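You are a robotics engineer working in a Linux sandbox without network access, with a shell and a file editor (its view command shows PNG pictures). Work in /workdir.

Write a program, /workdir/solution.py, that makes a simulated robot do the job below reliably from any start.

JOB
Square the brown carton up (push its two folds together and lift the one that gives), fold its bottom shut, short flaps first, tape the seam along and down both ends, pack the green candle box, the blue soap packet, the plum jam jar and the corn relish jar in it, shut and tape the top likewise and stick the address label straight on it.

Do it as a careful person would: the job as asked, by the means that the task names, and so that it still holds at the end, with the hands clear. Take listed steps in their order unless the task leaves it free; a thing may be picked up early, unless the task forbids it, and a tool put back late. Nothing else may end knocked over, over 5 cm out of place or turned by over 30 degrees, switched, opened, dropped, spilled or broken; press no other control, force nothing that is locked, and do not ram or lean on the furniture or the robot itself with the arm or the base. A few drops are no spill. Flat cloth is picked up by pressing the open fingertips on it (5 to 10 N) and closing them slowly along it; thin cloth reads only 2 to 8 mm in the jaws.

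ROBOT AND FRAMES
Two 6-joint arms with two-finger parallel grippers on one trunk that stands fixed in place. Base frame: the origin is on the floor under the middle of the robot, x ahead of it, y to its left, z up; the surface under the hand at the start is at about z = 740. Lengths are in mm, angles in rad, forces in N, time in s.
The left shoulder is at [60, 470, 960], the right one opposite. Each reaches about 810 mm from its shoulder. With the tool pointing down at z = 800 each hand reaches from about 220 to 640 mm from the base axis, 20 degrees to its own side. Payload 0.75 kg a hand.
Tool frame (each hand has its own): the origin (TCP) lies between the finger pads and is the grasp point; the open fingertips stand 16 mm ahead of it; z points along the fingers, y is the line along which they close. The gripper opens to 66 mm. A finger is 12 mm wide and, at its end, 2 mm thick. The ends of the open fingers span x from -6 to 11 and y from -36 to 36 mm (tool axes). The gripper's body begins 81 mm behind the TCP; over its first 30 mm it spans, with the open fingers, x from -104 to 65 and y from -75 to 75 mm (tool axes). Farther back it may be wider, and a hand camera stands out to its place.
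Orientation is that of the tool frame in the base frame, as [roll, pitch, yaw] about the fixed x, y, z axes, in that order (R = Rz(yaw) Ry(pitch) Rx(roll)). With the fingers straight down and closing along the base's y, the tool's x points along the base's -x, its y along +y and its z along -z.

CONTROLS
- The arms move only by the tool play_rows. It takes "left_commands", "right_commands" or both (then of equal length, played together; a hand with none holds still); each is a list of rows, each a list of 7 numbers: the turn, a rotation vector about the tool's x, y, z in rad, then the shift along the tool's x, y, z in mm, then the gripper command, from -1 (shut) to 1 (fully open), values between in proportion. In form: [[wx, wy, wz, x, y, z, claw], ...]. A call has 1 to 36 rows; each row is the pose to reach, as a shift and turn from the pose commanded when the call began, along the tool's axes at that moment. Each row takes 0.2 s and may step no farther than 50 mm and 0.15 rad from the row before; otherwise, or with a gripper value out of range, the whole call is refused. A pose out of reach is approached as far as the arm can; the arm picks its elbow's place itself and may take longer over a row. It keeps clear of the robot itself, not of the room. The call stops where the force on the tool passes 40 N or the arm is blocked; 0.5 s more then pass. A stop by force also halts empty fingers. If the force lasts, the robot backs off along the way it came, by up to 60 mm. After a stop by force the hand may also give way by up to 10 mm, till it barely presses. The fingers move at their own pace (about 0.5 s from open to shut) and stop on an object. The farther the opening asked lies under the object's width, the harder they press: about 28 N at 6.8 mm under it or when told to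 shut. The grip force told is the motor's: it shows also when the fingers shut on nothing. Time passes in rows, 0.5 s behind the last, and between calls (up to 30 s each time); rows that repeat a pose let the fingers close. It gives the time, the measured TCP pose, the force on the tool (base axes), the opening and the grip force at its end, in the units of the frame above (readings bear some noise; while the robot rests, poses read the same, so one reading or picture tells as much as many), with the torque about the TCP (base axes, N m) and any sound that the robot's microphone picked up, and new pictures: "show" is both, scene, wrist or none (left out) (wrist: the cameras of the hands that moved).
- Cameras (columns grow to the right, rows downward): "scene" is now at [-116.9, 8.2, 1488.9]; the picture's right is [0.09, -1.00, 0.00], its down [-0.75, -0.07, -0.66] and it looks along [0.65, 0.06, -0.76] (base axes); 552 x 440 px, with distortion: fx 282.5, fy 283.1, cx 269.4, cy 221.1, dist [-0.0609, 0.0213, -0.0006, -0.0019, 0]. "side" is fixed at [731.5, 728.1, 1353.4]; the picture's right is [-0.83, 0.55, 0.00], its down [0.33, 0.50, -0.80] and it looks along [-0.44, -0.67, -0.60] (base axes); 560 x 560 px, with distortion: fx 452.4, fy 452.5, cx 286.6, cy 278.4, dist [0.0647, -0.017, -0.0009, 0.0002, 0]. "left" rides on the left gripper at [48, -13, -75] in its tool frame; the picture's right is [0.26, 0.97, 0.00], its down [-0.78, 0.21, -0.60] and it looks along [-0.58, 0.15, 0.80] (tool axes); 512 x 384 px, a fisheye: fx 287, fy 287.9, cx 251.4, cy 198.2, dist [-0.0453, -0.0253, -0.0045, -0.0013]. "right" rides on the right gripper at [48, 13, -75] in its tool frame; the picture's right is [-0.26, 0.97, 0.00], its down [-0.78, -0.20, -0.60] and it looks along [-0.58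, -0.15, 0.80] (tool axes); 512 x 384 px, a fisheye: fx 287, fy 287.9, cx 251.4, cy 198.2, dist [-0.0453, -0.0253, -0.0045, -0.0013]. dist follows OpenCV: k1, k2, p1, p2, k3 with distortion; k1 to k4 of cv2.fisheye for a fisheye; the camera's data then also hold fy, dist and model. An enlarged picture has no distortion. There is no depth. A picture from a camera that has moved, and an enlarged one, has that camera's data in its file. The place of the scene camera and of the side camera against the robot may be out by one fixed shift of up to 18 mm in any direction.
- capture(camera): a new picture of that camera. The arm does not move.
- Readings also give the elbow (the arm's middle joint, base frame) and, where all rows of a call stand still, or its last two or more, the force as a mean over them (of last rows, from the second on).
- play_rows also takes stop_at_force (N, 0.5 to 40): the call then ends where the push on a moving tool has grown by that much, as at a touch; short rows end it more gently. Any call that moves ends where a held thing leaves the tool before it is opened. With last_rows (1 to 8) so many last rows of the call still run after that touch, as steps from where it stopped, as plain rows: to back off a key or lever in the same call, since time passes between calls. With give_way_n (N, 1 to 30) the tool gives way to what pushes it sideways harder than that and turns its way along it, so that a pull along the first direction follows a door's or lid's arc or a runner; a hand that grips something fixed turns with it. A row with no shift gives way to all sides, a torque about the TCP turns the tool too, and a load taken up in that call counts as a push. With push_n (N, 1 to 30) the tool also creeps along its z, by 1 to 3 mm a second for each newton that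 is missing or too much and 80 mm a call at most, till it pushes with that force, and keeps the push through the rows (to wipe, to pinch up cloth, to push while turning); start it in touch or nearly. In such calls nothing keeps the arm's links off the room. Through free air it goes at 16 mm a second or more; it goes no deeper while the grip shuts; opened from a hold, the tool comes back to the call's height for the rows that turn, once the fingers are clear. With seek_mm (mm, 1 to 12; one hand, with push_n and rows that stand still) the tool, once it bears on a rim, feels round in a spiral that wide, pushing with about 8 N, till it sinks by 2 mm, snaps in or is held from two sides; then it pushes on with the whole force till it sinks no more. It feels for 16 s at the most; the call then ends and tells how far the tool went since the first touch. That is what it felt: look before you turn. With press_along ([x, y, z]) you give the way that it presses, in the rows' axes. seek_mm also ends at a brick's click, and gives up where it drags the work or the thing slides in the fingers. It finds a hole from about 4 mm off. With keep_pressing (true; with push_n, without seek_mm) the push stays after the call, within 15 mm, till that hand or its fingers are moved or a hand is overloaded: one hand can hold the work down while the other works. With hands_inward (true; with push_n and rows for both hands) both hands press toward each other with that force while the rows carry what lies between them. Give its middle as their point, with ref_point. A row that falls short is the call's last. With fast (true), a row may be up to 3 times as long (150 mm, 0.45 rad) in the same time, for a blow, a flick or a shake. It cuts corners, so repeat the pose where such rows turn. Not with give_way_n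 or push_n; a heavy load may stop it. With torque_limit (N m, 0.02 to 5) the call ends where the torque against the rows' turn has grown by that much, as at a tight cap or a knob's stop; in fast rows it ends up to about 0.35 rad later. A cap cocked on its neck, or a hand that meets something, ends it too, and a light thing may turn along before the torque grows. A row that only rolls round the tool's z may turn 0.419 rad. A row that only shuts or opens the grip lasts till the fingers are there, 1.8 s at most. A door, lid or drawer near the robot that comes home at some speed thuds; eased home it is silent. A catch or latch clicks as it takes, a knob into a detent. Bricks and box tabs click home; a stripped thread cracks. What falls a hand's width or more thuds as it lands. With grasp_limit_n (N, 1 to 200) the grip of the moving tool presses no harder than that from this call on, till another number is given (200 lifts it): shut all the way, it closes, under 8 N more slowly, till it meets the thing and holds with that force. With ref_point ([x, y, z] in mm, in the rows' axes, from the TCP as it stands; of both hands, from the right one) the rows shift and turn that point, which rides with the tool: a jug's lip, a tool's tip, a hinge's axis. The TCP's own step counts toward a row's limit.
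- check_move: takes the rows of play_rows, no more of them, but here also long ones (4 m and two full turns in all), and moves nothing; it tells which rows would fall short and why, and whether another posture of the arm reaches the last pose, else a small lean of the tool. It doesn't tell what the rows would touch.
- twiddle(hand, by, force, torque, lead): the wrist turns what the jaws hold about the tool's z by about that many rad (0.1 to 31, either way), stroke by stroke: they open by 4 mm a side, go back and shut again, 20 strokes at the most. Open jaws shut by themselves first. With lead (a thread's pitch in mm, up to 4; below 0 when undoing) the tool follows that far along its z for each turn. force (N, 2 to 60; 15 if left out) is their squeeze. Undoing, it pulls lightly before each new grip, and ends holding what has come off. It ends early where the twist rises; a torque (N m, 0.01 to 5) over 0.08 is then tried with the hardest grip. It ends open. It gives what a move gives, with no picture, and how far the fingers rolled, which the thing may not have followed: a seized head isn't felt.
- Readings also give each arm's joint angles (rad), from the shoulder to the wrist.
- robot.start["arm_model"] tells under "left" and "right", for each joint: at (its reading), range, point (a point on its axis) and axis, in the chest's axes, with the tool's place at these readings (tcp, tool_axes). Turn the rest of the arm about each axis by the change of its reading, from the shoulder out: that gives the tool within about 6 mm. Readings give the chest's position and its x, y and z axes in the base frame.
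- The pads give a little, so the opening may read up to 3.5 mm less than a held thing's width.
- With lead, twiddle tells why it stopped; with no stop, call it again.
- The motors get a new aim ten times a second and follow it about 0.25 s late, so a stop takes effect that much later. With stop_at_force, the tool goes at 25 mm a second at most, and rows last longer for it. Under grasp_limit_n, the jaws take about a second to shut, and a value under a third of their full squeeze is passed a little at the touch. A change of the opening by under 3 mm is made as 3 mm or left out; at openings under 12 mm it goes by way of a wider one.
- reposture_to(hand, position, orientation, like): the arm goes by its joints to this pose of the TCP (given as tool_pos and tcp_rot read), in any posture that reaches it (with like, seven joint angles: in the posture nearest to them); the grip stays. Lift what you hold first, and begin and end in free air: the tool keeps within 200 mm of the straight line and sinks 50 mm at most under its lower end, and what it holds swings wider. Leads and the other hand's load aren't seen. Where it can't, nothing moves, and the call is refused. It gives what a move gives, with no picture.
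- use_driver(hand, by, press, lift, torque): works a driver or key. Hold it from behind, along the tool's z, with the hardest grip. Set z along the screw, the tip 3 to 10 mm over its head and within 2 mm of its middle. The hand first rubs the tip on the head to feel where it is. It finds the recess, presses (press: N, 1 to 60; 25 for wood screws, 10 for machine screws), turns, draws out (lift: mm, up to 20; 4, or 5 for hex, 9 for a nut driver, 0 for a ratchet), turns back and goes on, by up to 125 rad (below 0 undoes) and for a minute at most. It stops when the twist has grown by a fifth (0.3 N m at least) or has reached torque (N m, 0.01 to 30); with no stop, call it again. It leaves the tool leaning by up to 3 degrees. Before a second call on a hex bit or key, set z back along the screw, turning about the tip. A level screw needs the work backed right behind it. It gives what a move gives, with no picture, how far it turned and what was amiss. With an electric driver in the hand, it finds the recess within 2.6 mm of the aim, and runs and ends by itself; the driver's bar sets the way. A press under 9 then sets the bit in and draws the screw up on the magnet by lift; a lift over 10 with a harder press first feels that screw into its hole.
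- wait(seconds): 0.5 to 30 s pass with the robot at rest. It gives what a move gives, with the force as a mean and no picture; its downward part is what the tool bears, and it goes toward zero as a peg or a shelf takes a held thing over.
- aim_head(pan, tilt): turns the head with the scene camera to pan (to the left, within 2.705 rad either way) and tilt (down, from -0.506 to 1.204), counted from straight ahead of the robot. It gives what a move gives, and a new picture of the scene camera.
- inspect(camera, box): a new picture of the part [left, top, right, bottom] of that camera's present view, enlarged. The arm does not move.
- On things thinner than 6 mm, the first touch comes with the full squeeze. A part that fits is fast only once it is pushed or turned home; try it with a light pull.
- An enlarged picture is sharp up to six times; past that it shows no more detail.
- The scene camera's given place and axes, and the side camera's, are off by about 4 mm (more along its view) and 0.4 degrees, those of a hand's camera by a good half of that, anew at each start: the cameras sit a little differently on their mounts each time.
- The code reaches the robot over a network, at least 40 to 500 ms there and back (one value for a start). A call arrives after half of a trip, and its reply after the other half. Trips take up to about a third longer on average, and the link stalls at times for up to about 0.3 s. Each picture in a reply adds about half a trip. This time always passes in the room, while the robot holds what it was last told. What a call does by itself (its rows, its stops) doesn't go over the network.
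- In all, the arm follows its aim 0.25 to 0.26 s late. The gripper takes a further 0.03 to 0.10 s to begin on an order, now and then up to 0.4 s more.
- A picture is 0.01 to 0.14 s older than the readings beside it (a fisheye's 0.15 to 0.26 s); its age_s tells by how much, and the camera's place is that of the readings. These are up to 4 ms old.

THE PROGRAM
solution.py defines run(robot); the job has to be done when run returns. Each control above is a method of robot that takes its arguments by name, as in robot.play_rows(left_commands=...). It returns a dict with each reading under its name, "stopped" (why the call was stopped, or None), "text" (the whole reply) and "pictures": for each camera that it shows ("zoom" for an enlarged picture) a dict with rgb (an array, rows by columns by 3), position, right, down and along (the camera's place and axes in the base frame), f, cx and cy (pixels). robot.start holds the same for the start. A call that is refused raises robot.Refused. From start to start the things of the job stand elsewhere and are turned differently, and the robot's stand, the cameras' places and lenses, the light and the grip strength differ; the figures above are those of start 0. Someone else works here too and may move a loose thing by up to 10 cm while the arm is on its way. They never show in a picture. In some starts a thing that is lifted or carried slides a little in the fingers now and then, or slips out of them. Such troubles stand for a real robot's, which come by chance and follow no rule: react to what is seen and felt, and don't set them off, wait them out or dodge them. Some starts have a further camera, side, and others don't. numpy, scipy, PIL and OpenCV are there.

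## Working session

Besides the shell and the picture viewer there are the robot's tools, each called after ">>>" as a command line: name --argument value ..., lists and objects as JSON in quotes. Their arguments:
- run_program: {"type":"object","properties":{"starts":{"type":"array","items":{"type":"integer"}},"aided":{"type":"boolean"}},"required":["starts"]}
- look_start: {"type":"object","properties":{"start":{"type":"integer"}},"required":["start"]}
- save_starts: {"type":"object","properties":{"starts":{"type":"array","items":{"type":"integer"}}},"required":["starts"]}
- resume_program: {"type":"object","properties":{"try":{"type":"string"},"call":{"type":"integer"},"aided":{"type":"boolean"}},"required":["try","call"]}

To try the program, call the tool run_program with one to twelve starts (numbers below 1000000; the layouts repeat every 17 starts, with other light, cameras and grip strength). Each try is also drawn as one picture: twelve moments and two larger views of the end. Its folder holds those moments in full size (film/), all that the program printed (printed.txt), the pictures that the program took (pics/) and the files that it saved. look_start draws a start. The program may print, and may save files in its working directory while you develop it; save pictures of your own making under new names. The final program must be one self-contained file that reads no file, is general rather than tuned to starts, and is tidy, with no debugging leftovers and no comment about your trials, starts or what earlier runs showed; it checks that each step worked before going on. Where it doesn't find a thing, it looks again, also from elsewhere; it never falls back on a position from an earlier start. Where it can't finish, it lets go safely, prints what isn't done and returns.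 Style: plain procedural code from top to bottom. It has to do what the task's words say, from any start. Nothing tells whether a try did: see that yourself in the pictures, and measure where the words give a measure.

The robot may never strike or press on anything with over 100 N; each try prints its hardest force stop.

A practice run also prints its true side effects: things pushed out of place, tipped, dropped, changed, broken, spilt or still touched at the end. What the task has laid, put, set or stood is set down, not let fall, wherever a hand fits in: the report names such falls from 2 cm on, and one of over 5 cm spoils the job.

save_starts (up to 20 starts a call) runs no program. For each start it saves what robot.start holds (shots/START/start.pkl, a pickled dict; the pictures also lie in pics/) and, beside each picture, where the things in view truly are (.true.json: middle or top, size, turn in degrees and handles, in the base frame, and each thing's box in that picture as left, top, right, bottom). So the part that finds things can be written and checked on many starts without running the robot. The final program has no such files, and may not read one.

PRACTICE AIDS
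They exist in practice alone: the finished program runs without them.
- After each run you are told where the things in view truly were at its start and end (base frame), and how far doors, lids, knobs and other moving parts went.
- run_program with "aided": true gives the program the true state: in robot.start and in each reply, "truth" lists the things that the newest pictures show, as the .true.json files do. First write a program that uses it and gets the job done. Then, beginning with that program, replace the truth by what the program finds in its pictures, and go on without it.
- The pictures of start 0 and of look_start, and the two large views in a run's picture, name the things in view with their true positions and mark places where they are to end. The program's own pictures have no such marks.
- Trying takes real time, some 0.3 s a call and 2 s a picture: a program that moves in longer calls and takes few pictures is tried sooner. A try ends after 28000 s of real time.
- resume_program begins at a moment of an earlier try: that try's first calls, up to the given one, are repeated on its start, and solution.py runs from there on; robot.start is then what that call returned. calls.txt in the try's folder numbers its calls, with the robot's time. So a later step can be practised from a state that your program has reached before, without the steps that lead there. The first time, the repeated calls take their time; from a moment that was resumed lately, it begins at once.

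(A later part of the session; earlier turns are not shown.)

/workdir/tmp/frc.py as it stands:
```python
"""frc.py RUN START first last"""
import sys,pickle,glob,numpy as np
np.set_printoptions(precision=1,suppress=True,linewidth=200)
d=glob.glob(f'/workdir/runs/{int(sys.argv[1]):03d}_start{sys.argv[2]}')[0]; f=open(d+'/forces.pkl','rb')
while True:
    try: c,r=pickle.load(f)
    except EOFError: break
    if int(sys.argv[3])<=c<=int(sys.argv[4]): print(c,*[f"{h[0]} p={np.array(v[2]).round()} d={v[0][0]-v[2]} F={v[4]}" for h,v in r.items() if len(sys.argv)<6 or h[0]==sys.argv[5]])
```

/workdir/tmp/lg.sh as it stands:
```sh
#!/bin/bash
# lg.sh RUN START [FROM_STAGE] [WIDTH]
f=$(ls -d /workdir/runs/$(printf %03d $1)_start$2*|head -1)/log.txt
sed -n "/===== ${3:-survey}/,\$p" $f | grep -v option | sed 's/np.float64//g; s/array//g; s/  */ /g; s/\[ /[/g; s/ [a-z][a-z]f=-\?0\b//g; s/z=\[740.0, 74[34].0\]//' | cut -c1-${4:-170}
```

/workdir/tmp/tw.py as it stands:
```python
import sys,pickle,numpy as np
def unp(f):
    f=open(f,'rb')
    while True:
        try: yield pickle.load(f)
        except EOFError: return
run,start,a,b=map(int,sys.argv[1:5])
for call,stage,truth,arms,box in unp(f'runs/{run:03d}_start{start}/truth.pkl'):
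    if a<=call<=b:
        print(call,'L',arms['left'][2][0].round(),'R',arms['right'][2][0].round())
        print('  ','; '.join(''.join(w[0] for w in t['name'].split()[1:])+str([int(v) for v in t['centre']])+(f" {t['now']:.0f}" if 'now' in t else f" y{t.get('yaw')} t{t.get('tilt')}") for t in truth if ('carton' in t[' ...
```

```bash
cd /workdir && bash tmp/lg.sh 116 134 seal 220 | head -120
```

```text
[193 377.6] ===== seal
[193 377.6] ===== fold_long_flaps()
[196 390.8] look [367. 8.] yaw 35 wall 89 m 0.93 err [5. 2. 0. 1.] bbf=-2 lbf=89 rbf=92
[201 400.9] folded l: e=[2.3 -0.4 8.5] F=[-2. 2. 8.] gap=0/23N r: e=[9. -3.7 15.8] F=[3. -2. 8.] gap=0/26N
[202 400.9] true [370. 3.] yaw 35 wall 88 bbf=86 btf=2 fbf=89 lbf=90 rbf=92
[206 407.4] holding l: e=[2.2 -1.6 7.4] F=[0. 0. 7.] gap=0/23N r: e=[8.8 -1. 16.7] F=[9. 6. 9.] gap=66/0N
[208 409.3] look [369. 8.] yaw 33 wall 89 m 0.94 err [5. 2. 0. 0.] bbf=89 fbf=90 lbf=90 rbf=92
[208 409.3] marks [13205. 12278. 10654.]
[208 409.3] ===== bring_gun()
[208 409.3] ===== take_gun()
[212 425.4] saw tape [594. 376. -80.] m 0.86 err [8. -3. 1.]
[221 444.6] gun up l: e=[2.3 1.8 -14.9] F=[-1. 0. -9.] gap=22/32N r: e=[6. 0.6 16.6] F=[5. 5. 10.] gap=66/0N
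[222 450.6] roller [-150. 26. 11.] lag [2, 2, 21] F [-2, -6, 4] 21.8 
[227 455.2] held [-2. 2. 5. -0. 2. 1.] m 0.70 roller [-152. 8. -4.] err c [4. -3. -5.] h [4. -4. -6.]
[230 457.8] held [-1. 1. 4. -0. 2. 1.] m 0.67 roller [-158. 4. -12.] err c [4. -4. -6.] h [4. -5. -7.]
[230 457.8] ===== tape_near_end()
[233 463.1] roller [-145. 5. -57.] lag [3, 1, 2] F [2, 4, 6] 21.8 
[234 464.6] roller [-131. 7. -58.] lag [11, 0, 4] F [8, 5, 8] 21.8 
[235 465.6] roller [-123. 7. -56.] lag [12, 0, 4] F [8, 6, 6] 22.4 
[236 466.6] roller [-111. 8. -54.] lag [12, 0, 4] F [8, 4, 7] 23.5 
[237 467.6] roller [-101. 9. -51.] lag [12, 0, 5] F [8, 3, 6] 24.5 
[238 468.5] roller [-92. 11. -48.] lag [12, 0, 5] F [10, 3, 8] 25.5 
[239 469.6] roller [-86. 13. -44.] lag [15, -1, 6] F [10, 4, 6] 26.2 
[240 469.6] !! ['stopped in row 3 (left hand): the arm was blocked; the commanded pose is now the measured one']
[240 470.9] TROUBLE stopped in row 3 (left hand): the arm was blocked; the commanded pose is now the measured one seal:2445 tape_seam:1941 g:2598 tape_near_end:1830 roll:1761 move:282 play:275
[245 478.1] ===== put_gun_back()
[250 486.2] held [3. -1. 1. 1. -7. -0.] m 0.64 roller [353. 150. 24.] err c [3. -2. -5.] h [3. -1. -5.]
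[252 488.7] !! ['stopped in row 20 (left hand): the force on the tool passed its limit at 40 N (the readings are from after the stop); the commanded pose is now the measured one']
[255 497.4] ===== put_gun_back()
[258 502.4] held [3. -1. 2. 1. -12. -0.] m 0.65 roller [358. 135. 30.] err c [2. -2. -5.] h [3. -1. -6.]
[261 510.1] !! ['stopped in row 10 (left hand): the force on the tool passed its limit at 44 N (the readings are from after the stop); the commanded pose is now the measured one']
[264 516.8] ===== put_gun_back()
[266 522.5] held [0. -0. 4. 2. -32. 1.] m 0.59 roller [389. 76. 56.] err c [2. -2. -2.] h [6. -2. -2.]
[268 525.1] !! ['the left wrist leant on something, up to 18 N']
[269 530.3] !! ['stopped in row 16 (left hand): the force on the tool passed its limit at 46 N (the readings are from after the stop); the commanded pose is now the measured one']
[278 559.5] marks [2805. 2720. 2134.]
[279 559.5] look [674. 340.] yaw 17 wall 90 m 0.49 err [47. -45. 141. 2.] bbf=-6 btf=4 fbf=23 lbf=102
[280 559.5] look [632. 386.] yaw 55 wall 89 m 0.68 err [5. 1. 179. 1.] bbf=-6 btf=4 fbf=23 lbf=102 rbf=117
[281 559.5] saw tape [828. 771. -10.] m 0.22
[281 559.5] saw candle [305. 458. -6.] m 0.73 err [5. 3. 2.]
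[281 559.5] saw soap [431. 250. -140.] m 0.63 err [7. 3. -3.]
[281 559.5] saw jam [408. 414. -0.] m 0.51 err [3. 2. 0.]
[281 559.5] saw relish [277. 252. -0.] m 0.74 err [3. 0. 0.]
[282 559.5] saw tape [467. 786. -196.] m 0.16
[283 559.5] saw tape [330. 765. -20.] m 0.15
[287 569.7] saw tape [566. 756. -17.] m 0.21 err [-55. 366. 75.]
[291 576.8] saw tape [744. -194. -123.] m 0.18 err [123. -584. -31.]
[291 576.8] TROUBLE the red tape gun is not to be seen look_again:2421 look_at_goods:1106 look_for:1095
[298 586.3] marks [6952. 6640. 6472.]
[299 586.3] look [631. 387.] yaw 56 wall 88 m 0.65 err [4. 2. -180. 0.] bbf=-6 btf=4 fbf=23 lbf=102 rbf=117
[300 586.3] saw tape [812. 772. -10.] m 0.20
[300 586.3] saw candle [305. 458. -5.] m 0.72 err [5. 3. 3.]
[300 586.3] saw soap [431. 250. -140.] m 0.65 err [7. 3. -3.]
[300 586.3] saw jam [409. 414. -0.] m 0.51 err [4. 2. 0.]
[300 586.3] saw relish [277. 252. 0.] m 0.75 err [3. 0. 0.]
[301 586.3] saw tape [476. 797. -201.] m 0.18
[302 586.3] saw tape [336. 764. -20.] m 0.16
[306 596.1] saw tape [440. 801. -223.] m 0.23 err [-181. 411. 49.]
[310 603.1] saw tape [744. -196. -122.] m 0.15 err [123. -586. -30.]
[310 603.1] TROUBLE the red tape gun is not to be seen look_again:2421 look_at_goods:1106 look_for:1095
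[317 612.7] marks [6946. 6635. 6469.]
[318 612.7] look [631. 387.] yaw 56 wall 88 m 0.65 err [4. 2. -180. -0.] bbf=-6 btf=4 fbf=23 lbf=102 rbf=117
[319 612.7] saw tape [812. 773. -10.] m 0.20
[319 612.7] saw candle [305. 458. -5.] m 0.71 err [5. 3. 3.]
[319 612.7] saw soap [431. 250. -140.] m 0.63 err [7. 3. -3.]
[319 612.7] saw jam [408. 414. -0.] m 0.51 err [3. 2. 0.]
[319 612.7] saw relish [277. 252. 0.] m 0.73 err [3. 0. 0.]
[320 612.7] saw tape [664. 758. -19.] m 0.13
[321 612.7] saw tape [337. 764. -20.] m 0.16
[325 622.2] saw tape [571. 756. -18.] m 0.17 err [-50. 366. 74.]
[329 629.5] saw tape [741. -194. -120.] m 0.21 err [120. -584. -28.]
[329 629.5] TROUBLE the red tape gun is not to be seen look_again:2421 look_at_goods:1106 look_for:1095
[336 639.0] marks [6935. 6651. 6487.]
[337 639.0] look [631. 387.] yaw 56 wall 88 m 0.64 err [4. 2. -180. 0.] bbf=-6 btf=4 fbf=23 lbf=102 rbf=117
[338 639.0] saw tape [810. 774. -9.] m 0.23
[338 639.0] saw candle [305. 458. -5.] m 0.71 err [5. 3. 3.]
[338 639.0] saw soap [431. 250. -140.] m 0.65 err [7. 3. -3.]
[338 639.0] saw jam [408. 414. -0.] m 0.51 err [3. 2. 0.]
[338 639.0] saw relish [277. 252. -0.] m 0.74 err [3. 0. 0.]
[339 639.0] saw tape [473. 790. -197.] m 0.17
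[340 639.0] saw tape [333. 764. -20.] m 0.14
[344 648.6] saw tape [567. 757. -18.] m 0.19 err [-54. 367. 74.]
[348 655.6] saw tape [738. -183. -120.] m 0.22 err [117. -573. -28.]
[348 655.6] TROUBLE the red tape gun is not to be seen look_again:2421 look_at_goods:1106 look_for:1095
[355 665.1] marks [6951. 8206. 6461.]
[356 665.1] look [631. 387.] yaw 56 wall 88 m 0.84 err [4. 2. -180. 0.] bbf=-6 btf=4 fbf=23 lbf=102 rbf=117
[357 665.1] saw tape [821. 771. -11.] m 0.22
[357 665.1] saw candle [305. 458. -5.] m 0.71 err [5. 3. 3.]
[357 665.1] saw soap [431. 250. -140.] m 0.63 err [7. 3. -3.]
[357 665.1] saw jam [409. 415. -0.] m 0.51 err [4. 3. 0.]
[357 665.1] saw relish [277. 252. -0.] m 0.70 err [3. 0. 0.]
[358 665.1] saw tape [469. 782. -196.] m 0.14
[359 665.1] saw tape [528. 773. -9.] m 0.16
[363 675.0] saw tape [571. 754. -17.] m 0.15 err [-50. 364. 75.]
[367 682.0] saw tape [738. -188. -119.] m 0.21 err [117. -578. -27.]
[367 682.0] TROUBLE the red tape gun is not to be seen look_again:2421 look_at_goods:1106 look_for:1095
[373 691.6] TROUBLE given up
[373 691.6] END
[374 691.6] true [627. 385.] yaw -124 wall 88 bbf=-6 btf=4 fbf=23 lbf=102 rbf=117
[375 691.6] true [627. 385.] yaw -124 wall 88 bbf=-6 btf=4 fbf=23 lbf=102 rbf=117
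```

```bash
cd /workdir && cat work2.py
```

```text
# ------------------------------------------------------------------- taping
# Gun axes: x runs from the handle to the nose, y toward the roll, z up while it lies.

SEAM = np.linspace(-108, 108, 16)
ROLLER = np.array([141, -50.5, 0])
GRIP = np.array([-55, -17, -4.0])
HELD = (turn(Y, 14) @ np.diag([1.0, -1, -1])).T  # the gun's axes in those of the tool
RAISINGS = [(toward, draw) for toward in (-119, -102) for draw in (0.7, 0.3)]
GUN_BALLS = np.array([(141, -50, -14, 14), (141, -50, 14, 14), (110, -35, 0, 30), (32, 8, 0, 58),
                      (-35, -15, -5, 26), (-90, -17, 0, 16), (-140, -17, 0, 16)], float)
GUN_HULL = np.array([centre + radius * heading(yaw) + z * Z for yaw in range(0, 360, 15)
                     for centre, radius, zs in ((ROLLER, 12, (-28, 26)), ([32, 8, 0], 54, (-24, 24))) for z in zs]
                    + [(-35, -35, -29), (-35, 10, -29)])


def gun_axes(yaw, dip, roll):
    return turn(Z, yaw) @ turn(Y, dip) @ turn(X, roll)


def gun_key(roller, G):
    """The key that brings the held gun's roller to a point and its axes to G."""
    offset, held = WORLD['hold']
    R = G @ held.T
    return roller - R @ offset, R, 0


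def taping_key(a, b, c, dip, twist=0, swing=0):
    """The gun leans against the way the wrist gives; it also gives in the jaws like a spring, which twist winds up."""
    u = WORLD['box']['u']
    position, R, opening = gun_key(at(a, b, c), turn(u, 2) @ gun_axes(yaw_of(-u) + swing, dip, 90))
    return position, R @ turn(Z, twist), opening


def raising_keys(centre, yaw, toward, draw):
    """The gun is too heavy to lift lying flat, so it is turned upright with its nose on the table.

    Where it lies far out or points outward, the hand is canted to reach it.
    """
    lying = gun_axes(yaw, 0, 0)
    reach = np.linalg.norm((centre + lying @ GRIP - shoulder('left'))[:2])
    cant = np.clip(max((reach - 525) / 3.6, (yaw + 76) / 3), 0, 22)
    keys = []
    for dip, roll, share, height in ((0, cant, 0, -cant / 3), (10, 1.5 * cant, 0, 0), (25, 10 + 1.3 * cant, 0, 0),
                                     (42, 28 + cant, 0.15, 0), (60, 42 + cant / 2, 0.4, 0), (74, 60, 0.7, 35),
                                     (80, 90, 1, 90)):
        G = gun_axes(yaw + share * (toward - yaw), dip, roll)
        nose = centre + lying @ (ROLLER + draw * (1 - cosd(dip)) * (GRIP - ROLLER))
        nose[2] = TABLE + height - ((GUN_HULL - ROLLER) @ G.T)[:, 2].min()
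        keys.append(gun_key(nose, G))
    return keys + [shifted(keys[-1], 30 * Z), gun_key(nose + 110 * Z, gun_axes(-130, 82, 90))]


def grip(name, options, width, skip=('arm',)):
    """Shut the left jaws on a thing by the best of the lists of keys, whose second key is the grip."""
    for _ in range(4):
        keys = approach({'left': options}, lambda: look_from_hand(name), (*skip, name))['left']
        try:
            move('left', keys[1], step=15)
            if lag('left', -Z) < 8:
                jaws('left', 0)
            if aim('left')[2] == 0 and abs(gap('left') - width) < 7:
                WORLD['held'] = name, keys
                return keys
        except Trouble as trouble:
            print(trouble)
        move('left', shifted(aim('left'), 0, OPEN), shifted(aim('left'), 0, OPEN), keys[0])
        park('left')
        look_at_goods()
    raise Trouble(f'the {name} cannot be gripped')


def straighten_gun():
    """A gun that has slipped out of the fingers is slid back to its place by the handle."""
    def sliding_keys(cant, pitch, flip):
        ends = [np.append(*lying) for lying in (WORLD['things']['red tape gun'], WORLD['gun home'])]
        keys = [(x[:3] + turn(Z, x[3]) @ GRIP, gun_axes(x[3], 0, cant) @ leaning(X, pitch, flip), 0)
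                for x in np.linspace(*ends, 10)]
        return [shifted(keys[0], 60 * Z, 54), shifted(keys[0], 0, 54), *keys]

    def options():
        return [sliding_keys(cant, pitch, flip) for cant in (0, 15) for pitch in (0, 15, -15) for flip in (1, -1)]

    for _ in range(3):
        centre, yaw = WORLD['things']['red tape gun']
        home, home_yaw = WORLD.get('gun home', (centre, yaw))
        if abs(yaw - home_yaw) < 22 and np.linalg.norm(centre - home) < 42:
            return
        move('left', *grip('red tape gun', options, 22, ('carton', 'arm'))[3:], step=10, bend=4.5)
        set_thing('red tape gun', [*home[:2], home_yaw])
        let_go(54)
        nudge('left', 80 * Z)
        park('left')
        look_at_goods()


def take_gun():
    """A gun that lies at the end of the arm's reach is later laid down a little nearer."""
    def options():
        taping = [taping_key(0, 150, 60, 85), taping_key(-160, 0, 0, 92), taping_key(150, 0, -35, 0)]
        return [[shifted(up[0], 60 * Z, 54), shifted(up[0], 0, 54), *up, *taping]
                for up in (raising_keys(*WORLD['things']['red tape gun'], *way) for way in RAISINGS)]

    straighten_gun()
    WORLD['hold'] = HELD @ (ROLLER - GRIP), HELD
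    keys = grip('red tape gun', options, 22, ('carton', 'arm'))
    ARM['left']['load'] = np.c_[(GUN_BALLS[:, :3] - GRIP) @ HELD.T, GUN_BALLS[:, 3]]
    del WORLD['blocks']['red tape gun']
    centre, yaw = WORLD['things']['red tape gun']
    out = (centre - shoulder('left')) * [1, 1, 0]
    WORLD.setdefault('gun home', (centre - unit(out) * np.clip(np.linalg.norm(out) - 550, 5, 22), yaw))
    move('left', *keys[3:9], step=15, bend=4.5)
    move('left', *keys[9:11], step=25, bend=4.5)
    note('gun up')


def pried():
    """The angle by which the gun's handle has levered the jaws open."""
    return np.interp(gap('left'), [22, 23, 24.6, 26.9, 30.1], [0, 5, 11, 18, 26])


def look_at_held_gun():
    """See how the gun hangs in the hand, where it can slip and swing; say how well it matches."""
    (position, R), (offset, held) = pose('left'), WORLD['hold']
    parts = [*LOOKS['red tape gun'][0][:2], slab((32, -50, -24), (125, -40, 24))]
    if gap('left') < 12:
        raise Trouble('the tape gun is not in the hand')

    def model(x):
        return [position + (x[:3] + (part - GRIP) @ (spin(x[3:]) @ HELD).T) @ R.T for part in parts]

    def fit_from(guess):
        return fit(picture, signs, model, [*guess[:5], pried()], [5, 4, 6, 3, 8, 3], (40, 30, 20, 12, 8, 5, 4, 4))

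    picture = zoom(position + R @ (offset - held @ ROLLER), 210)
    signs = evidence(picture, LOOKS['red tape gun'][2](picture))
    last = np.r_[offset - held @ (ROLLER - GRIP), np.degrees(rotvec(held @ HELD.T))]
    x, _, match = fit_from(last - np.clip(last / 2, -5, 5))
    slipped = max((fit_from([slide, 0, out, 0, swing]) for slide in (0, 25, 50) for out in (0, 25)
                   for swing in (-40, -20, 0, 20)), key=lambda found: found[2] - np.linalg.norm(found[0][:3]) / 300)
    if match < 0.36 or slipped[2] > match + 0.17:
        x, _, match = slipped
    held = spin(x[3:]) @ HELD
    saw_held(x, match, held)
    if match > 0.36:
        WORLD['hold'] = x[:3] + held @ (ROLLER - GRIP), held
    return match


def roll(*places, step=8):
    keys = [taping_key(*place) for place in places]
    check('left', keys)
    LINK['heard'] = ''
    move('left', *keys, step=step, bend=4.5)
    log('   roller', where(pose('left')[0] + pose('left')[1] @ WORLD['hold'][0]).round(), 'lag', [round(lag('left', d)) for d in (*box_axes(), Z)], 'F', [round(push('left', d)) for d in (*box_axes(), Z)], round(gap('left'),1), LINK['heard'][-40:])
    return LINK['heard']


def aim_gun(*place):
    """Bring the roller to a place in free air, and put right how the gun is seen to hang there."""
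    for _ in range(3):
        move('left', taping_key(*place), step=15, bend=4.5)
        settle('left')
        before = WORLD['hold']
        if look_at_held_gun() < 0.15:
            raise Trouble('the tape gun hangs askew')
        if np.linalg.norm(WORLD['hold'][0] - before[0]) < 4 and angle_between(WORLD['hold'][1], before[1]) < 3:
            return


def on_seam(a, c):
    return a, 8, c, np.interp(a, [-112, -80, 119], [84, 82, 78])


def press_roller(a, force):
    """Step the roller down onto the seam until it bears with that force; return the height that it is aimed at."""
    look_at_carton()
    aim_gun(*on_seam(a, 26))
    least = lag('left', -Z)
    for c in range(22, -46, -4):
        roll(on_seam(a, c))
        least = min(least, lag('left', -Z))
        if lag('left', -Z) - least > force * give('left', Z) or (DRY and c < -8):
            return c
    raise Trouble('the roller felt nothing')


def tab_end():
    """The top's tape ends above where the bottom's comes up."""
    return -55 if WORLD['box']['state'] == 'standing' else -39


def bring_gun():
    """Take the gun to the near end; where it slides in the jaws on the way, it is laid down and taken anew."""
    way = [(40, 170, 50, 85), (-120, 120, 50, 90), (-155, 20, 30, 90)]
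    for allowed in (19, 22, 25, np.inf):
        take_gun()
        roll(*way, step=25)
        aim_gun(*on_near_wall(-156, -10))
        offset, held = WORLD['hold']
        if np.linalg.norm((offset - held @ (ROLLER - GRIP))[::2]) < allowed:
            return
        roll(*way[::-1], step=25)
        put_gun_back()


def on_near_wall(a, c, twist=0):
    return a, 5, c, 87, twist, 3


def tape_near_end():
    """Start the tape low on the near wall; the right hand keeps the carton from sliding.

    The hand twists the gun, which pries the jaws open, until the tape is heard to rip off the roll, and a little more.
    """
    bear('right', 21)
    for more in (6, 12):
        roll(on_near_wall(-152, tab_end()), on_near_wall(-143, tab_end()))
        for twist in range(4, 25, 4):
            if 'rip' in roll(on_near_wall(-127, tab_end(), twist), step=4) or DRY and twist > 20:
                break
        twist += more
        heard = roll(on_near_wall(-127, tab_end(), twist), on_near_wall(-127, -12, twist), step=4)
        if 'rip' in heard or more > 6 or DRY:
            break
        roll(on_near_wall(-150, -20))
        aim_gun(*on_near_wall(-156, -10))
    roll(on_near_wall(-127, -5, twist), on_near_wall(-128, 7), (-116, 5, 24, 86), step=4)


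def tape_along():
    """The roller and the first stretch of tape hold the flaps, so the right hand can make way."""
    c = press_roller(-112, 8.5)
    roll(on_seam(-92, c))
    ease('right')
    u, n = box_axes()
    move('right', *[shifted(aim('right'), way) for way in (30 * Z + 10 * u, 45 * Z + 45 * u, 60 * Z + 45 * u - 150 * n)])
    for a in np.linspace(-50, 116, 5):
        if 'rip' not in roll(on_seam(a, c)) and not DRY:
            roll(on_seam(a, 26))
            c = press_roller(a - 60, 10)
            roll(on_seam(a, c))


def tape_far_end():
    """Dab the tape over the far edge, roll it down and tip the blade against it; the right hand backs the carton.

    Where the jaws are pried open, the gun's nose runs down the wall by itself.
    """
    def stop_keys(R):
        return [tips_at(at(a, 0, c), R, OPEN) for a, c in ((-165, 20), (-140, -22), (-122, -22))]

    look_at_carton()
    keys = approach({'right': lambda: [stop_keys(slanting(0, lean, flip)) for lean in (50, 40, 30) for flip in (-1, 1)]},
                    look_at_carton)['right']
    roll((119, 0, 30, 70), step=12)
    for force in (7.5, 9, 10.5):
        roll((155, 0, 35, 35), (150, 0, 24, 0), step=12)
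        look_at_carton()
        u = WORLD['box']['u']
        move('right', *stop_keys(keys[0][1])[1:], step=10)
        look_at_held_gun()
        roll((152, 0, 22, 0))
        aim_gun(152, 0, 6, 0)
        free, level = lag('left', -u), pried()
        for c in range(-2, -31, -7):
            roll((152, 0, c, 0), (152, 0, c, 0), (118, 0, c, 0), step=5)
            pressed = lag('left', -u) - free
            deep = 118 - np.clip(1.3 * (force * give('left', u) - pressed), 0, 14) * (pressed > 5)
            roll((deep, 0, c, 0), step=4)
            sunk = 3.4 * (pried() - level)
            if sunk > 30 or c + lag('left', -Z) < -7 and lag('left', -u) - free > 5 + (118 - deep) / 5 or (DRY and c < -5):
                break
        heard = roll((deep, 0, tab_end() + sunk / 2 - np.clip(lag('left', -Z), 2, 8), 0), step=4)
        if 'rip' in heard and lag('left', -Z) < 9.5 or sunk > 30 or force > 10 or DRY:
            break
        roll((deep + 25, 0, tab_end(), 30), (165, 0, tab_end(), 50), (160, 0, 30, 50))
    roll((deep + 16, 0, tab_end() + 4, 30), (deep + 16, 0, tab_end() + 4, 62, -8), step=5)
    roll((170, 0, tab_end(), 60), (165, 30, 50, 70), step=15)
    withdraw('right', 60)


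def lowering_keys():
    """With its nose on the table, the gun swings back in the jaws to how it was taken."""
    offset, held = WORLD['hold']
    WORLD['hold'] = offset + (HELD - held) @ (ROLLER - GRIP), HELD
    options = [[aim('left'), *raising_keys(*WORLD['gun home'], *way)[::-1]] for way in RAISINGS]
    return options[choose('left', options, ('carton', 'arm', 'leaflet'), held=True)[0]]


def put_gun_back():
    centre, yaw = WORLD['things']['red tape gun'] = WORLD['gun home']
    move('left', lowering_keys()[1], step=25, bend=4.5)
    settle('left')
    look_at_held_gun()
    keys = lowering_keys()
    move('left', *keys[1:3], step=25, bend=4.5)
    move('left', *keys[3:], step=12, bend=4.5)
    set_thing('red tape gun', [*centre[:2], yaw])
    let_go(54)
    nudge('left', 80 * Z)


def is_bare(picture, places):
    """Tape is redder than the card to either side of it, and less yellow where it glares; places are (a, c)."""
    def excess(colour):
        on, beside = (np.median(sample(picture[colour], project(picture, np.array(
            [[at(a, b, c) for b in across] for a, c in places]))), 1) for across in (range(-14, 15, 4), (-60, -45, 45, 60)))
        return on - beside

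    signs = excess('red') - np.minimum(excess('yellow'), 0) / 3
    log('   tape', (100 * signs).round())
    return signs < 0.035


def bare_places():
    """The head looks at the seam and the near end, the left hand at the far end."""
    u, n = box_axes()
    tab = np.array([(LONG / 2 + CARD, c) for c in (-10, -21, -32)])
    far_end = view_from_hand('left', at(LONG / 2, 0, -20), -u - 0.7 * n - 0.8 * Z, 220)
    park('right')
    return np.r_[is_bare(look_at_carton(), [*tab * [-1, 1], *[(a, 1) for a in SEAM]]),
                 is_bare(far_end, tab)]


def bottom_is_up():
    """Either way up the carton has the same outline, so the tape has to tell."""
    top = RIM['standing'] + 1 - RIM[WORLD['box']['state']]
    return is_bare(look_at_carton(), [(a, top) for a in SEAM]).mean() < 0.35


def tape_seam():
    bring_gun()
    tape_near_end()
    tape_along()
    WORLD['taped'] = WORLD['box']['state']
    tape_far_end()
    put_gun_back()
```

```bash
cd /workdir && cat work5.py; sed -n 235,400p core.py
```

```text
# ------------------------------------------------------------ the whole job

def set_down():
    """Put what the left hand holds back where it was taken."""
    if not WORLD['held'] or gap('left') < 12:
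        return
    name, keys = WORLD['held']
    if name in GOODS:
        nudge('left', max(0, keys[1][0][2] + 200 - aim('left')[0][2]) * Z)
        travel('left', choose('left', [keys[:2]])[1], 0)
        move('left', shifted(keys[1], Z, 0), step=12)
        let_go(keys[1][2])
    else:
        (a, b, c), (u, n) = where(pose('left')[0] + pose('left')[1] @ WORLD['hold'][0]), box_axes()
        nudge('left', (c < 3 and abs(a) > 110) * np.sign(a) * max(0, 150 - abs(a)) * u)
        nudge('left', (a > 130) * max(0, 130 - b) * n)
        nudge('left', max(0, 50 - c) * Z)
        put_gun_back()
    set_thing(name, [*WORLD['things'][name][0][:2], WORLD['things'][name][1]])


def give_up_load():
    """What cannot be put back is lowered until something bears it."""
    if WORLD['held']:
        name, WORLD['held'], ARM['left']['load'] = WORLD['held'][0], None, None
        set_thing(name, [*WORLD['things'][name][0][:2], WORLD['things'][name][1]])
        if gap('left') > 12:
            feel({'left': -Z}, 400, 5)


def back_off(hand):
    if aim(hand)[2] == 0 and gap(hand) > 1:
        jaws(hand, min(OPEN, gap(hand) + 25))
    withdraw(hand, 30, step=10)
    nudge(hand, 50 * Z, step=15)


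def do_if_possible(*steps):
    for step, *arguments in steps:
        try:
            step(*arguments)
        except (Trouble, LINK['robot'].Refused) as trouble:
            print(trouble)


def stand_back():
    """After a mishap, stop pressing, let go of all but the label and take the hands clear."""
    ease(*HANDS)
    if WORLD['label']:
        do_if_possible((back_off, 'left'), (raise_label,), (park, 'left'))
    else:
        do_if_possible((back_off, 'right'), *[(set_down,)] * 3, (give_up_load,), (back_off, 'left'),
                       (park, 'right'), (park, 'left'))


def look_again():
    """Find the carton, in any of the states that a mishap may have left it in, and the loose things."""
    yaws = range(-45, 46, 15)
    set_box(**likeliest(zoom(WORLD['blocks']['carton'][0], 400), [{}, *WORLD['doubts']], yaws))
    look_at_carton(yaws, reach=200, hands_free=True)
    if WORLD['taped'] != 'upright':
        look_at_goods()


def attempt(step, *arguments):
    """Each step can be begun again from what the cameras show."""
    WORLD['doubts'] = []
    for mishaps in range(6):
        try:
            if mishaps and 'station' in WORLD:
                look_again()
            return step(*arguments)
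        except Exception as trouble:
            print(f'{step.__name__}: {trouble}'); log_trouble(trouble)
            stand_back()
    raise Trouble('given up')


def seal():
    """Shut the long flaps and tape them, unless that is done; tape over what is left bare."""
    if WORLD['taped'] != WORLD['box']['state']:
        if WORLD['box']['folds'][0] < 0:
            shut_top()
        else:
            fold_long_flaps()
        tape_seam()
    for passes in range(3):
        bare = bare_places()
        if not bare.any():
            return
        if bare.mean() > 0.6:
            WORLD['taped'] = None
        if passes == 2 or not WORLD['taped']:
            raise Trouble('the tape does not cover the seam and both ends')
        look_at_goods()
        hold_taped_seam()
        tape_seam()


def check_gun():
    look_at_goods()
    straighten_gun()


def turn_top_up():
    if bottom_is_up():
        set_box(state='standing', folds=[90, 92, 90, 92])
        clear_goods()
        if yaw_of(WORLD['box']['u']) > 39:
            turn_to(STATION_YAW)
        turn_over()
        if bottom_is_up():
            raise Trouble('the carton has not turned over')
    set_box(state='upright', folds=[0, 0, 0, 0])
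    look_at_carton()


JOB = {'finding the things': [(survey,), (calibrate,)],
       'squaring the carton up': [(open_carton,)],
       'shutting and taping the bottom': [(fold_bottom_short_flaps,), (turn_for_taping,), (seal,), (check_gun,)],
       'turning the carton over': [(turn_top_up,), (turn_for_taping,), (spread_flaps,)],
       **{f'packing the {name}': [(pack, name)] for name in PLACES},
       'shutting and taping the top': [(seal,)],
       'sticking the label on': [(lay_label,), (let_label_go,), (press_label,)],
       'putting the tape gun back': [(check_gun,)]}


def run(robot):
    connect(robot)
    WORLD.update(blocks={}, things={}, held=None, label=None, taped=None)
    for done, steps in enumerate(JOB.values()):
        try:
            for step in steps:
                attempt(*step)
        except Trouble:
            if WORLD['label']:
                do_if_possible((feel, {'right': -Z}, 210, 5), (let_label_go,))
            print('Not done:', ', '.join(list(JOB)[done:]))
            return
    print('The carton is packed, taped and labelled.')
        if q is None or np.abs(q - arm['q']).max() > 0.7:
            raise Trouble(f'the {hand} hand cannot reach {position.round()}')
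        target = q + arm['bias']
        slack = np.clip(arm['slack'] + (target - arm['target']) / 0.001, -1, 1)
        arm.update(q=q, target=target, slack=slack, aim=(position, R, opening))
        friction, sag = softness(q)
        strain = levers(hand, q) @ arm['force'] / STIFFNESS if arm['force'].any() else 0
        lead = arm['friction'] * friction * slack - sag + strain
        out.append((*forward(hand, target - arm['offset'] + lead), opening))
    return out, arm


def play(keys, step=25.0, bend=6.0, **options):
    """Move through {hand: [key, ...]}, by at most step mm and bend degrees a row."""
    count = max(len(k) for k in keys.values())
    wanted = divide({h: [aim(h), *k, *[k[-1]] * (count - len(k))] for h, k in keys.items()},
                    step, bend)
    planned = {h: commands_for(h, k) for h, k in wanted.items()}
    path = divide({h: p[0] for h, p in planned.items()}, 49.0, 8.45)
    total = len(next(iter(path.values())))
    size = int(np.ceil(total / np.ceil(total / 36)))
    ARM.update({h: p[1] for h, p in planned.items()})
    for first in range(0, total, size):
        rows = {}
        for h in path:
            p0, R0 = ARM[h]['command']
            part = path[h][first:first + size]
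            rows[h + '_commands'] = [[*map(float, (*rotvec(R0.T @ R), *R0.T @ (p - p0))),
                                      float(np.clip(w / 33 - 1, -1, 1))] for p, R, w in part]
            ARM[h]['command'] = part[-1][:2]
        reply = LINK['reply'] = LINK['robot'].play_rows(**rows, **options)
        LINK['heard'] = LINK.get('heard', '') + ''.join(
            line for line in reply['text'].split('\n') if 'heard' in line)
        short = [h for h in path if h + ' hand out of reach' in reply['text']]
        for h in path if reply['stopped'] else short:
            adopt(h)
        if short:
            raise Trouble(f'the {short[0]} hand fell short')
        if reply['stopped']:
            if 'held thing' not in reply['stopped'] or any(ARM[h]['load'] is not None for h in path):
                raise Trouble(reply['stopped'])
            row = first + int(reply['stopped'].split('row ')[1].split()[0].strip(':')) - 1
            return play({h: k[row * len(k) // total:] for h, k in wanted.items()},
                        step, bend, **options)


def move(hand, *keys, **options):
    play({hand: keys}, **options)


def nudge(hand, shift, opening=None, **options):
    move(hand, shifted(aim(hand), shift, opening), **options)


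def withdraw(hand, distance, **options):
    nudge(hand, -distance * aim(hand)[1][:, 2], **options)


def jaws(hand, opening, **options):
    move(hand, *[shifted(aim(hand), 0, opening)] * 3, **options)


def settle(*hands):
    """Correct the joints until the hands stand where they are aimed.

    What a joint is off after it has turned back is half put down to its friction.
    """
    before = {h: ARM[h]['slack'] for h in hands}
    for _ in range(3):
        off = [h for h in hands if np.linalg.norm(pose(h)[0] - aim(h)[0]) > 1.6
               or angle_between(pose(h)[1], aim(h)[1]) > 1.2]
        if not off:
            return
        for hand in off:
            arm, error = ARM[hand], ARM[hand]['q'] - read_posture(hand)
            error[np.abs(error) < 0.0015] = 0
            share, before[hand] = np.where(arm['slack'] * before[hand] < 0, 0.5, 0.05), arm['slack']
            bias = np.clip(arm['bias'] + (1 - share) * error, -0.04, 0.04)
            arm.update(friction=np.clip(arm['friction'] + share * error * arm['slack'] / softness(arm['q'])[0], 0.4, 1.5),
                       bias=bias, target=arm['q'] + bias, slack=np.where(error, np.sign(error), arm['slack']))
        play({h: [aim(h)] for h in off})


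def rest(hand):
    """Aim at where the hand is, so that the joints' friction holds it there."""
    command = ARM[hand]['command']
    adopt(hand)
    ARM[hand].update(command=command, slack=np.zeros(6))
    move(hand, aim(hand))


def feel(directions, reach, step=3.0):
    """Step along {hand: direction} until each hand meets something; say whether they did."""
    def effort(hand):
        return np.array([lag(hand, directions[hand]) / 3.5, push(hand, directions[hand]) / 7])

    least = {h: effort(h) for h in directions}
    for _ in range(int(reach / step)):
        play({h: [shifted(aim(h), step * directions[h])] for h in least})
        least = {h: np.minimum(e, effort(h)) for h, e in least.items()}
        for hand in [h for h, e in least.items() if (effort(h) - e).sum() > 1.5]:
            del least[hand]
            rest(hand)
        if not least:
            break
    return not least


def bear(hand, force, direction=-Z):
    """Press with that many newtons, also through the moves that follow, until ease is called."""
    for _ in range(6):
        lack = force - push(hand, direction)
        if abs(lack) < 2.5:
            return
        ARM[hand]['force'] = np.clip(ARM[hand]['force'] @ direction + 0.8 * lack, -20, force + 12) * direction
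        move(hand, aim(hand))


def ease(*hands):
    for hand in hands:
        ARM[hand]['force'] = np.zeros(3)


# ---------------------------------------------------------------- planning

def block(centre, size, R=np.eye(3)):
    return np.asarray(centre, float), np.asarray(size, float) / 2, R


def distance_to_block(points, thing):
    centre, half, R = thing
    d = np.abs((points - centre) @ R) - half
    return np.linalg.norm(np.maximum(d, 0), axis=-1) + np.minimum(d.max(-1), 0)


ROOM = {'table': block([500, 0, TABLE - 100], [2000, 3000, 200]),
        'stand': block([-5, 0, 790], [400, 1400, 116])}


def hand_balls(opening):
    """Balls (x, y, z, radius) that stand for the hand, in tool axes."""
    finger = ((-3, 2, 13, 3), (8, 2, 13, 3), (-5, 4, 0, 6), (9, 4, 0, 6), (-10, 7, -20, 8),
              (11, 7, -20, 8), (-17, 13, -42, 10), (13, 13, -42, 10), (0, 12, -62, 16))
    balls = [(x, s * (opening / 2 + y), z, r) for s in (1, -1) for x, y, z, r in finger]
    balls += [(x, s * y, -87, 14) for s in (1, -1) for x in (-10, 10) for y in (12, 37, 62)]
    balls += [(49, 0, -75, 16), (-45, 0, -110, 15), (-76, 0, -103, 25), (-100, 0, -103, 25),
              (0, 0, -122, 33), (0, 0, -160, 33), (0, 0, -200, 33)]
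    return np.array(balls, float)


def hand_room(key, thing):
    """How far the hand keeps from a block."""
    balls = hand_balls(key[2])
    return (distance_to_block(key[0] + balls[:, :3] @ key[1].T, thing) - balls[:, 3]).min()


def arm_balls(hand, Q, opening):
    """Centres and radii of the balls that stand for the arm and its load in the postures Q."""
    Q, s = np.atleast_2d(Q), -SIDE[hand]
    upper = Rotation.from_euler('ZY', np.c_[s * Q[:, 0], Q[:, 1]])
    fore = Rotation.from_euler('ZY', np.c_[s * Q[:, 0], Q[:, 1] + Q[:, 2]])
    R = (fore * Rotation.from_euler('ZYZ', np.c_[s * Q[:, 3], Q[:, 4], s * Q[:, 5]])).as_matrix()
    elbow = (shoulder(hand) + upper.apply(ELBOW))[:, None]
    wrist = elbow + fore.apply(FOREARM * Z)[:, None]
    balls = hand_balls(opening)
    if ARM[hand]['load'] is not None:
```

```bash
cd /workdir && export OMP_NUM_THREADS=1; python3 tmp/frc.py 116 134 231 246 l | cut -c1-260; python3 tmp/tw.py 116 134 228 256 | cut -c1-300; sed -n 232,256p runs/116_start134/calls.txt | cut -c1-200; ls runs/116_start134 runs/116_start134/film
```

```text
231 l p=[ 220.  -93. 1107.] d=[-0.7 -1.   4.4] F=[0.2, -1.2, -0.7]
232 l p=[ 220.  -93. 1107.] d=[-0.7 -1.   4.4] F=[0.8, -0.2, -1.7]
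233 l p=[ 232.  -88. 1062.] d=[ 3.3  6.2 26.1] F=[0.6, -4.7, -6.3]
234 l p=[ 238.  -82. 1059.] d=[10.7  9.9 27.9] F=[-4.2, -8.2, -8.2]
235 l p=[ 237.  -83. 1059.] d=[11.3 10.4 27.7] F=[-3.2, -8.9, -6.3]
236 l p=[ 237.  -83. 1059.] d=[11.4 10.6 27.7] F=[-4.5, -8.3, -7.0]
237 l p=[ 237.  -83. 1059.] d=[11.1 10.4 28. ] F=[-5.0, -6.6, -6.2]
238 l p=[ 237.  -83. 1058.] d=[11.6 10.9 28.8] F=[-6.2, -8.1, -7.8]
239 l p=[ 234.  -84. 1058.] d=[14.5 11.7 29. ] F=[-6.5, -8.6, -6.1]
240 l p=[ 230.  -85. 1057.] d=[19.  14.  77.8] F=[-0.7, -0.1, -3.8]
241 l p=[ 230.  -86. 1057.] d=[0.  0.3 0. ] F=[0.5, -0.6, -1.6]
242 l p=[ 230.  -86. 1057.] d=[0.  0.3 0. ] F=[-0.4, 0.0, -2.6]
243 l p=[ 230.  -86. 1057.] d=[-0.  -0.3  2.7] F=[-1.6, 1.5, -3.6]
244 l p=[ 230.  -86. 1057.] d=[-0.  -0.3  2.7] F=[-0.1, 0.8, -2.4]
245 l p=[ 231.  -86. 1150.] d=[-2.3  6.8 28.6] F=[0.1, 0.5, -8.0]
246 l p=[ 561.  346. 1150.] d=[ 2.7 -1.   4.8] F=[-4.9, -0.2, -3.2]
230 L [ 220.  -93. 1107.] R [413.  29. 938.]
   c[319, 81, 876] y-147.0 t90; clbf[429, 52, 923] 90; cbbf[386, -30, 928] 89; cfbf[343, 45, 927] 90; clw[466, 74, 876] 88; cbw[410, -66, 876] 92; cltf[466, 74, 787] 0; cbtf[410, -66, 783] 0; crw[263, -60, 876] 88
250 L [ 562.  346. 1149.] R [ 416.    6. 1040.]
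   c[655, 387, 876] y176.0 t90; cfbf[652, 354, 956] 49; crbf[567, 305, 922] 92; cbbf[638, 248, 954] 52; crw[524, 309, 876] 88; clbf[724, 296, 924] 89; cbw[636, 214, 876] 92; clw[767, 292, 876] 88; [674, -143, 873] y-96.0 t0
232 460.7 s play_rows
233 463.1 s play_rows
234 464.6 s play_rows
235 465.6 s play_rows
236 466.6 s play_rows
237 467.6 s play_rows
238 468.5 s play_rows
239 469.6 s play_rows
240 470.9 s play_rows
241 473.0 s play_rows
242 474.6 s play_rows
243 475.6 s play_rows
244 476.5 s play_rows
245 478.1 s play_rows
246 483.3 s play_rows
247 484.2 s play_rows
248 485.2 s play_rows
249 486.2 s play_rows
250 486.5 s inspect
251 488.7 s play_rows
252 493.5 s play_rows
253 494.4 s play_rows
254 495.4 s play_rows
255 497.4 s play_rows
256 501.4 s play_rows
runs/116_start134:
calls.txt
film
film.png
forces.pkl
log.txt
pics
printed.txt
solution.py
state.pkl
truth.pkl

runs/116_start134/film:
00_0s.png
01_30s.png
02_56s.png
03_100s.png
04_128s.png
05_168s.png
06_210s.png
07_267s.png
08_333s.png
09_467s.png
10_585s.png
11_693s.png
```

```bash
cd /workdir && for s in 131 135 141; do bash tmp/lg.sh 116 $s seal 160 | grep -A14 'tape_near_end' | head -15; done; grep -l 'blocked' runs/1[01]*_start*/log.txt | xargs grep -h 'TROUBLE.*blocked' | cut -c1-230
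```

```text
[198 361.7] ===== tape_near_end()
[202 367.0] roller [-142. 6. -57.] lag [0, 1, 2] F [3, 6, 5] 21.8 
[203 367.0] !! ['heard: rip']
[203 368.4] roller [-131. 8. -53.] lag [10, -2, -1] F [9, 5, 6] 22.0 heard: rip
[204 368.4] !! ['heard: rip, rip']
[204 371.6] roller [-104. 8. -1.] lag [6, -3, -5] F [3, 0, 6] 23.4 heard: rip, rip
[205 374.6] roller [-115. 6. 24.] lag [0, 0, 0] F [3, 6, 6] 21.8 
[205 374.6] ===== tape_along()
[206 374.6] look [365. 5.] yaw 34 wall 89 m 0.81 err [-4. 6. 0. 1.] bbf=90 fbf=90 lbf=93 rbf=92
[208 375.7] held [14. 2. -1. -1. 0. -1.] m 0.77 roller [-111. 1. 29.] err c [2. 7. -9.] h [5. 4. -10.]
[210 376.8] held [12. 1. -1. -1. 0. -1.] m 0.74 roller [-112. 9. 28.] err c [-0. 8. -7.] h [2. 6. -8.]
[211 378.0] roller [-112. 9. 23.] lag [1, -1, -1] F [0, 1, 1] 21.8 
[212 378.8] roller [-112. 9. 18.] lag [1, -1, 0] F [0, 1, 2] 21.8 
[213 379.6] roller [-113. 9. 14.] lag [1, -1, 0] F [0, 1, 2] 21.8 
[214 380.5] roller [-113. 10. 10.] lag [1, -1, 0] F [0, 1, 1] 21.8 
[198 420.4] ===== tape_near_end()
[201 425.8] roller [-143. 4. -54.] lag [0, 1, 0] F [4, 5, 6] 21.8 
[202 427.5] roller [-128. 5. -52.] lag [8, -1, -3] F [6, 5, 7] 22.2 
[203 428.6] roller [-116. 6. -50.] lag [7, -1, -2] F [6, 5, 5] 23.1 
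[204 428.6] !! ['heard: rip']
[204 429.6] roller [-104. 6. -47.] lag [7, -1, -2] F [7, 5, 7] 24.2 heard: rip
[205 429.6] !! ['heard: rip']
[205 433.1] roller [-84. 9. 1.] lag [7, -2, 0] F [5, 0, 8] 26.2 heard: rip
[206 433.1] !! ['heard: rip']
[206 436.4] roller [-117. 5. 26.] lag [1, 0, -2] F [2, 5, 5] 21.8 heard: rip
[206 436.4] ===== tape_along()
[207 436.4] look [364. 16.] yaw 38 wall 91 m 0.93 err [-4. -5. -1. 1.] bbf=90 fbf=90 lbf=92 rbf=92
[210 439.1] held [8. -0. -10. -1. 1. -1.] m 0.67 roller [-114. 6. 23.] err c [-6. 3. -5.] h [-4. 0. -6.]
[213 442.0] held [9. -1. -10. -0. 1. -2.] m 0.73 roller [-114. 7. 24.] err c [-7. 4. -6.] h [-5. 1. -6.]
[214 443.8] roller [-113. 10. 22.] lag [1, 0, 0] F [-3, -5, 4] 21.8 
[246 419.5] ===== tape_near_end()
[249 423.8] roller [-142. 5. -57.] lag [0, 0, 2] F [4, 6, 7] 21.8 
[250 425.2] roller [-132. 8. -54.] lag [10, -3, 0] F [9, 5, 8] 21.8 
[251 426.0] roller [-122. 9. -52.] lag [9, -4, 0] F [8, 5, 7] 22.4 
[252 426.8] roller [-111. 10. -48.] lag [10, -4, -1] F [8, 5, 7] 23.4 
[253 427.7] roller [-98. 11. -44.] lag [9, -4, 0] F [10, 4, 7] 24.6 
[254 428.5] roller [-87. 12. -39.] lag [10, -4, -1] F [9, 4, 6] 25.9 
[255 429.3] roller [-80. 13. -35.] lag [10, -4, -1] F [9, 4, 6] 26.9 
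[256 429.3] !! ['heard: rip, rip']
[256 432.6] roller [-71. 17. 12.] lag [15, -6, 2] F [9, 0, 9] 28.2 heard: rip, rip
[257 436.2] roller [-116. 5. 22.] lag [1, -1, 2] F [5, 5, 6] 21.8 
[257 436.2] ===== tape_along()
[258 436.2] look [363. 16.] yaw 40 wall 88 m 0.72 err [1. -0. -1. 1.] bbf=90 fbf=90 lbf=91 rbf=91
[261 438.1] held [-1. 5. -7. -0. -3. 0.] m 0.63 roller [-115. 6. 21.] err c [1. 4. 0.] h [-1. 4. 0.]
[264 440.2] held [-0. 4. -7. 0. -3. 0.] m 0.56 roller [-112. 9. 25.] err c [0. 4. 1.] h [-1. 5. 1.]
[528 960.5] TROUBLE stopped in row 1 (left hand): the arm was blocked; the commanded pose is now the measured one seal:2275 tape_seam:1852 g:2415 bring_gun:1722 aim_gun:1686 settle:315 play:275
[617 1288.9] TROUBLE stopped in row 2 (left hand): the arm was blocked; the commanded pose is now the measured one seal:2275 tape_seam:1852 g:2415 bring_gun:1722 aim_gun:1685 move:282 play:275
[240 470.9] TROUBLE stopped in row 3 (left hand): the arm was blocked; the commanded pose is now the measured one seal:2445 tape_seam:1941 g:2598 tape_near_end:1830 roll:1761 move:282 play:275
```

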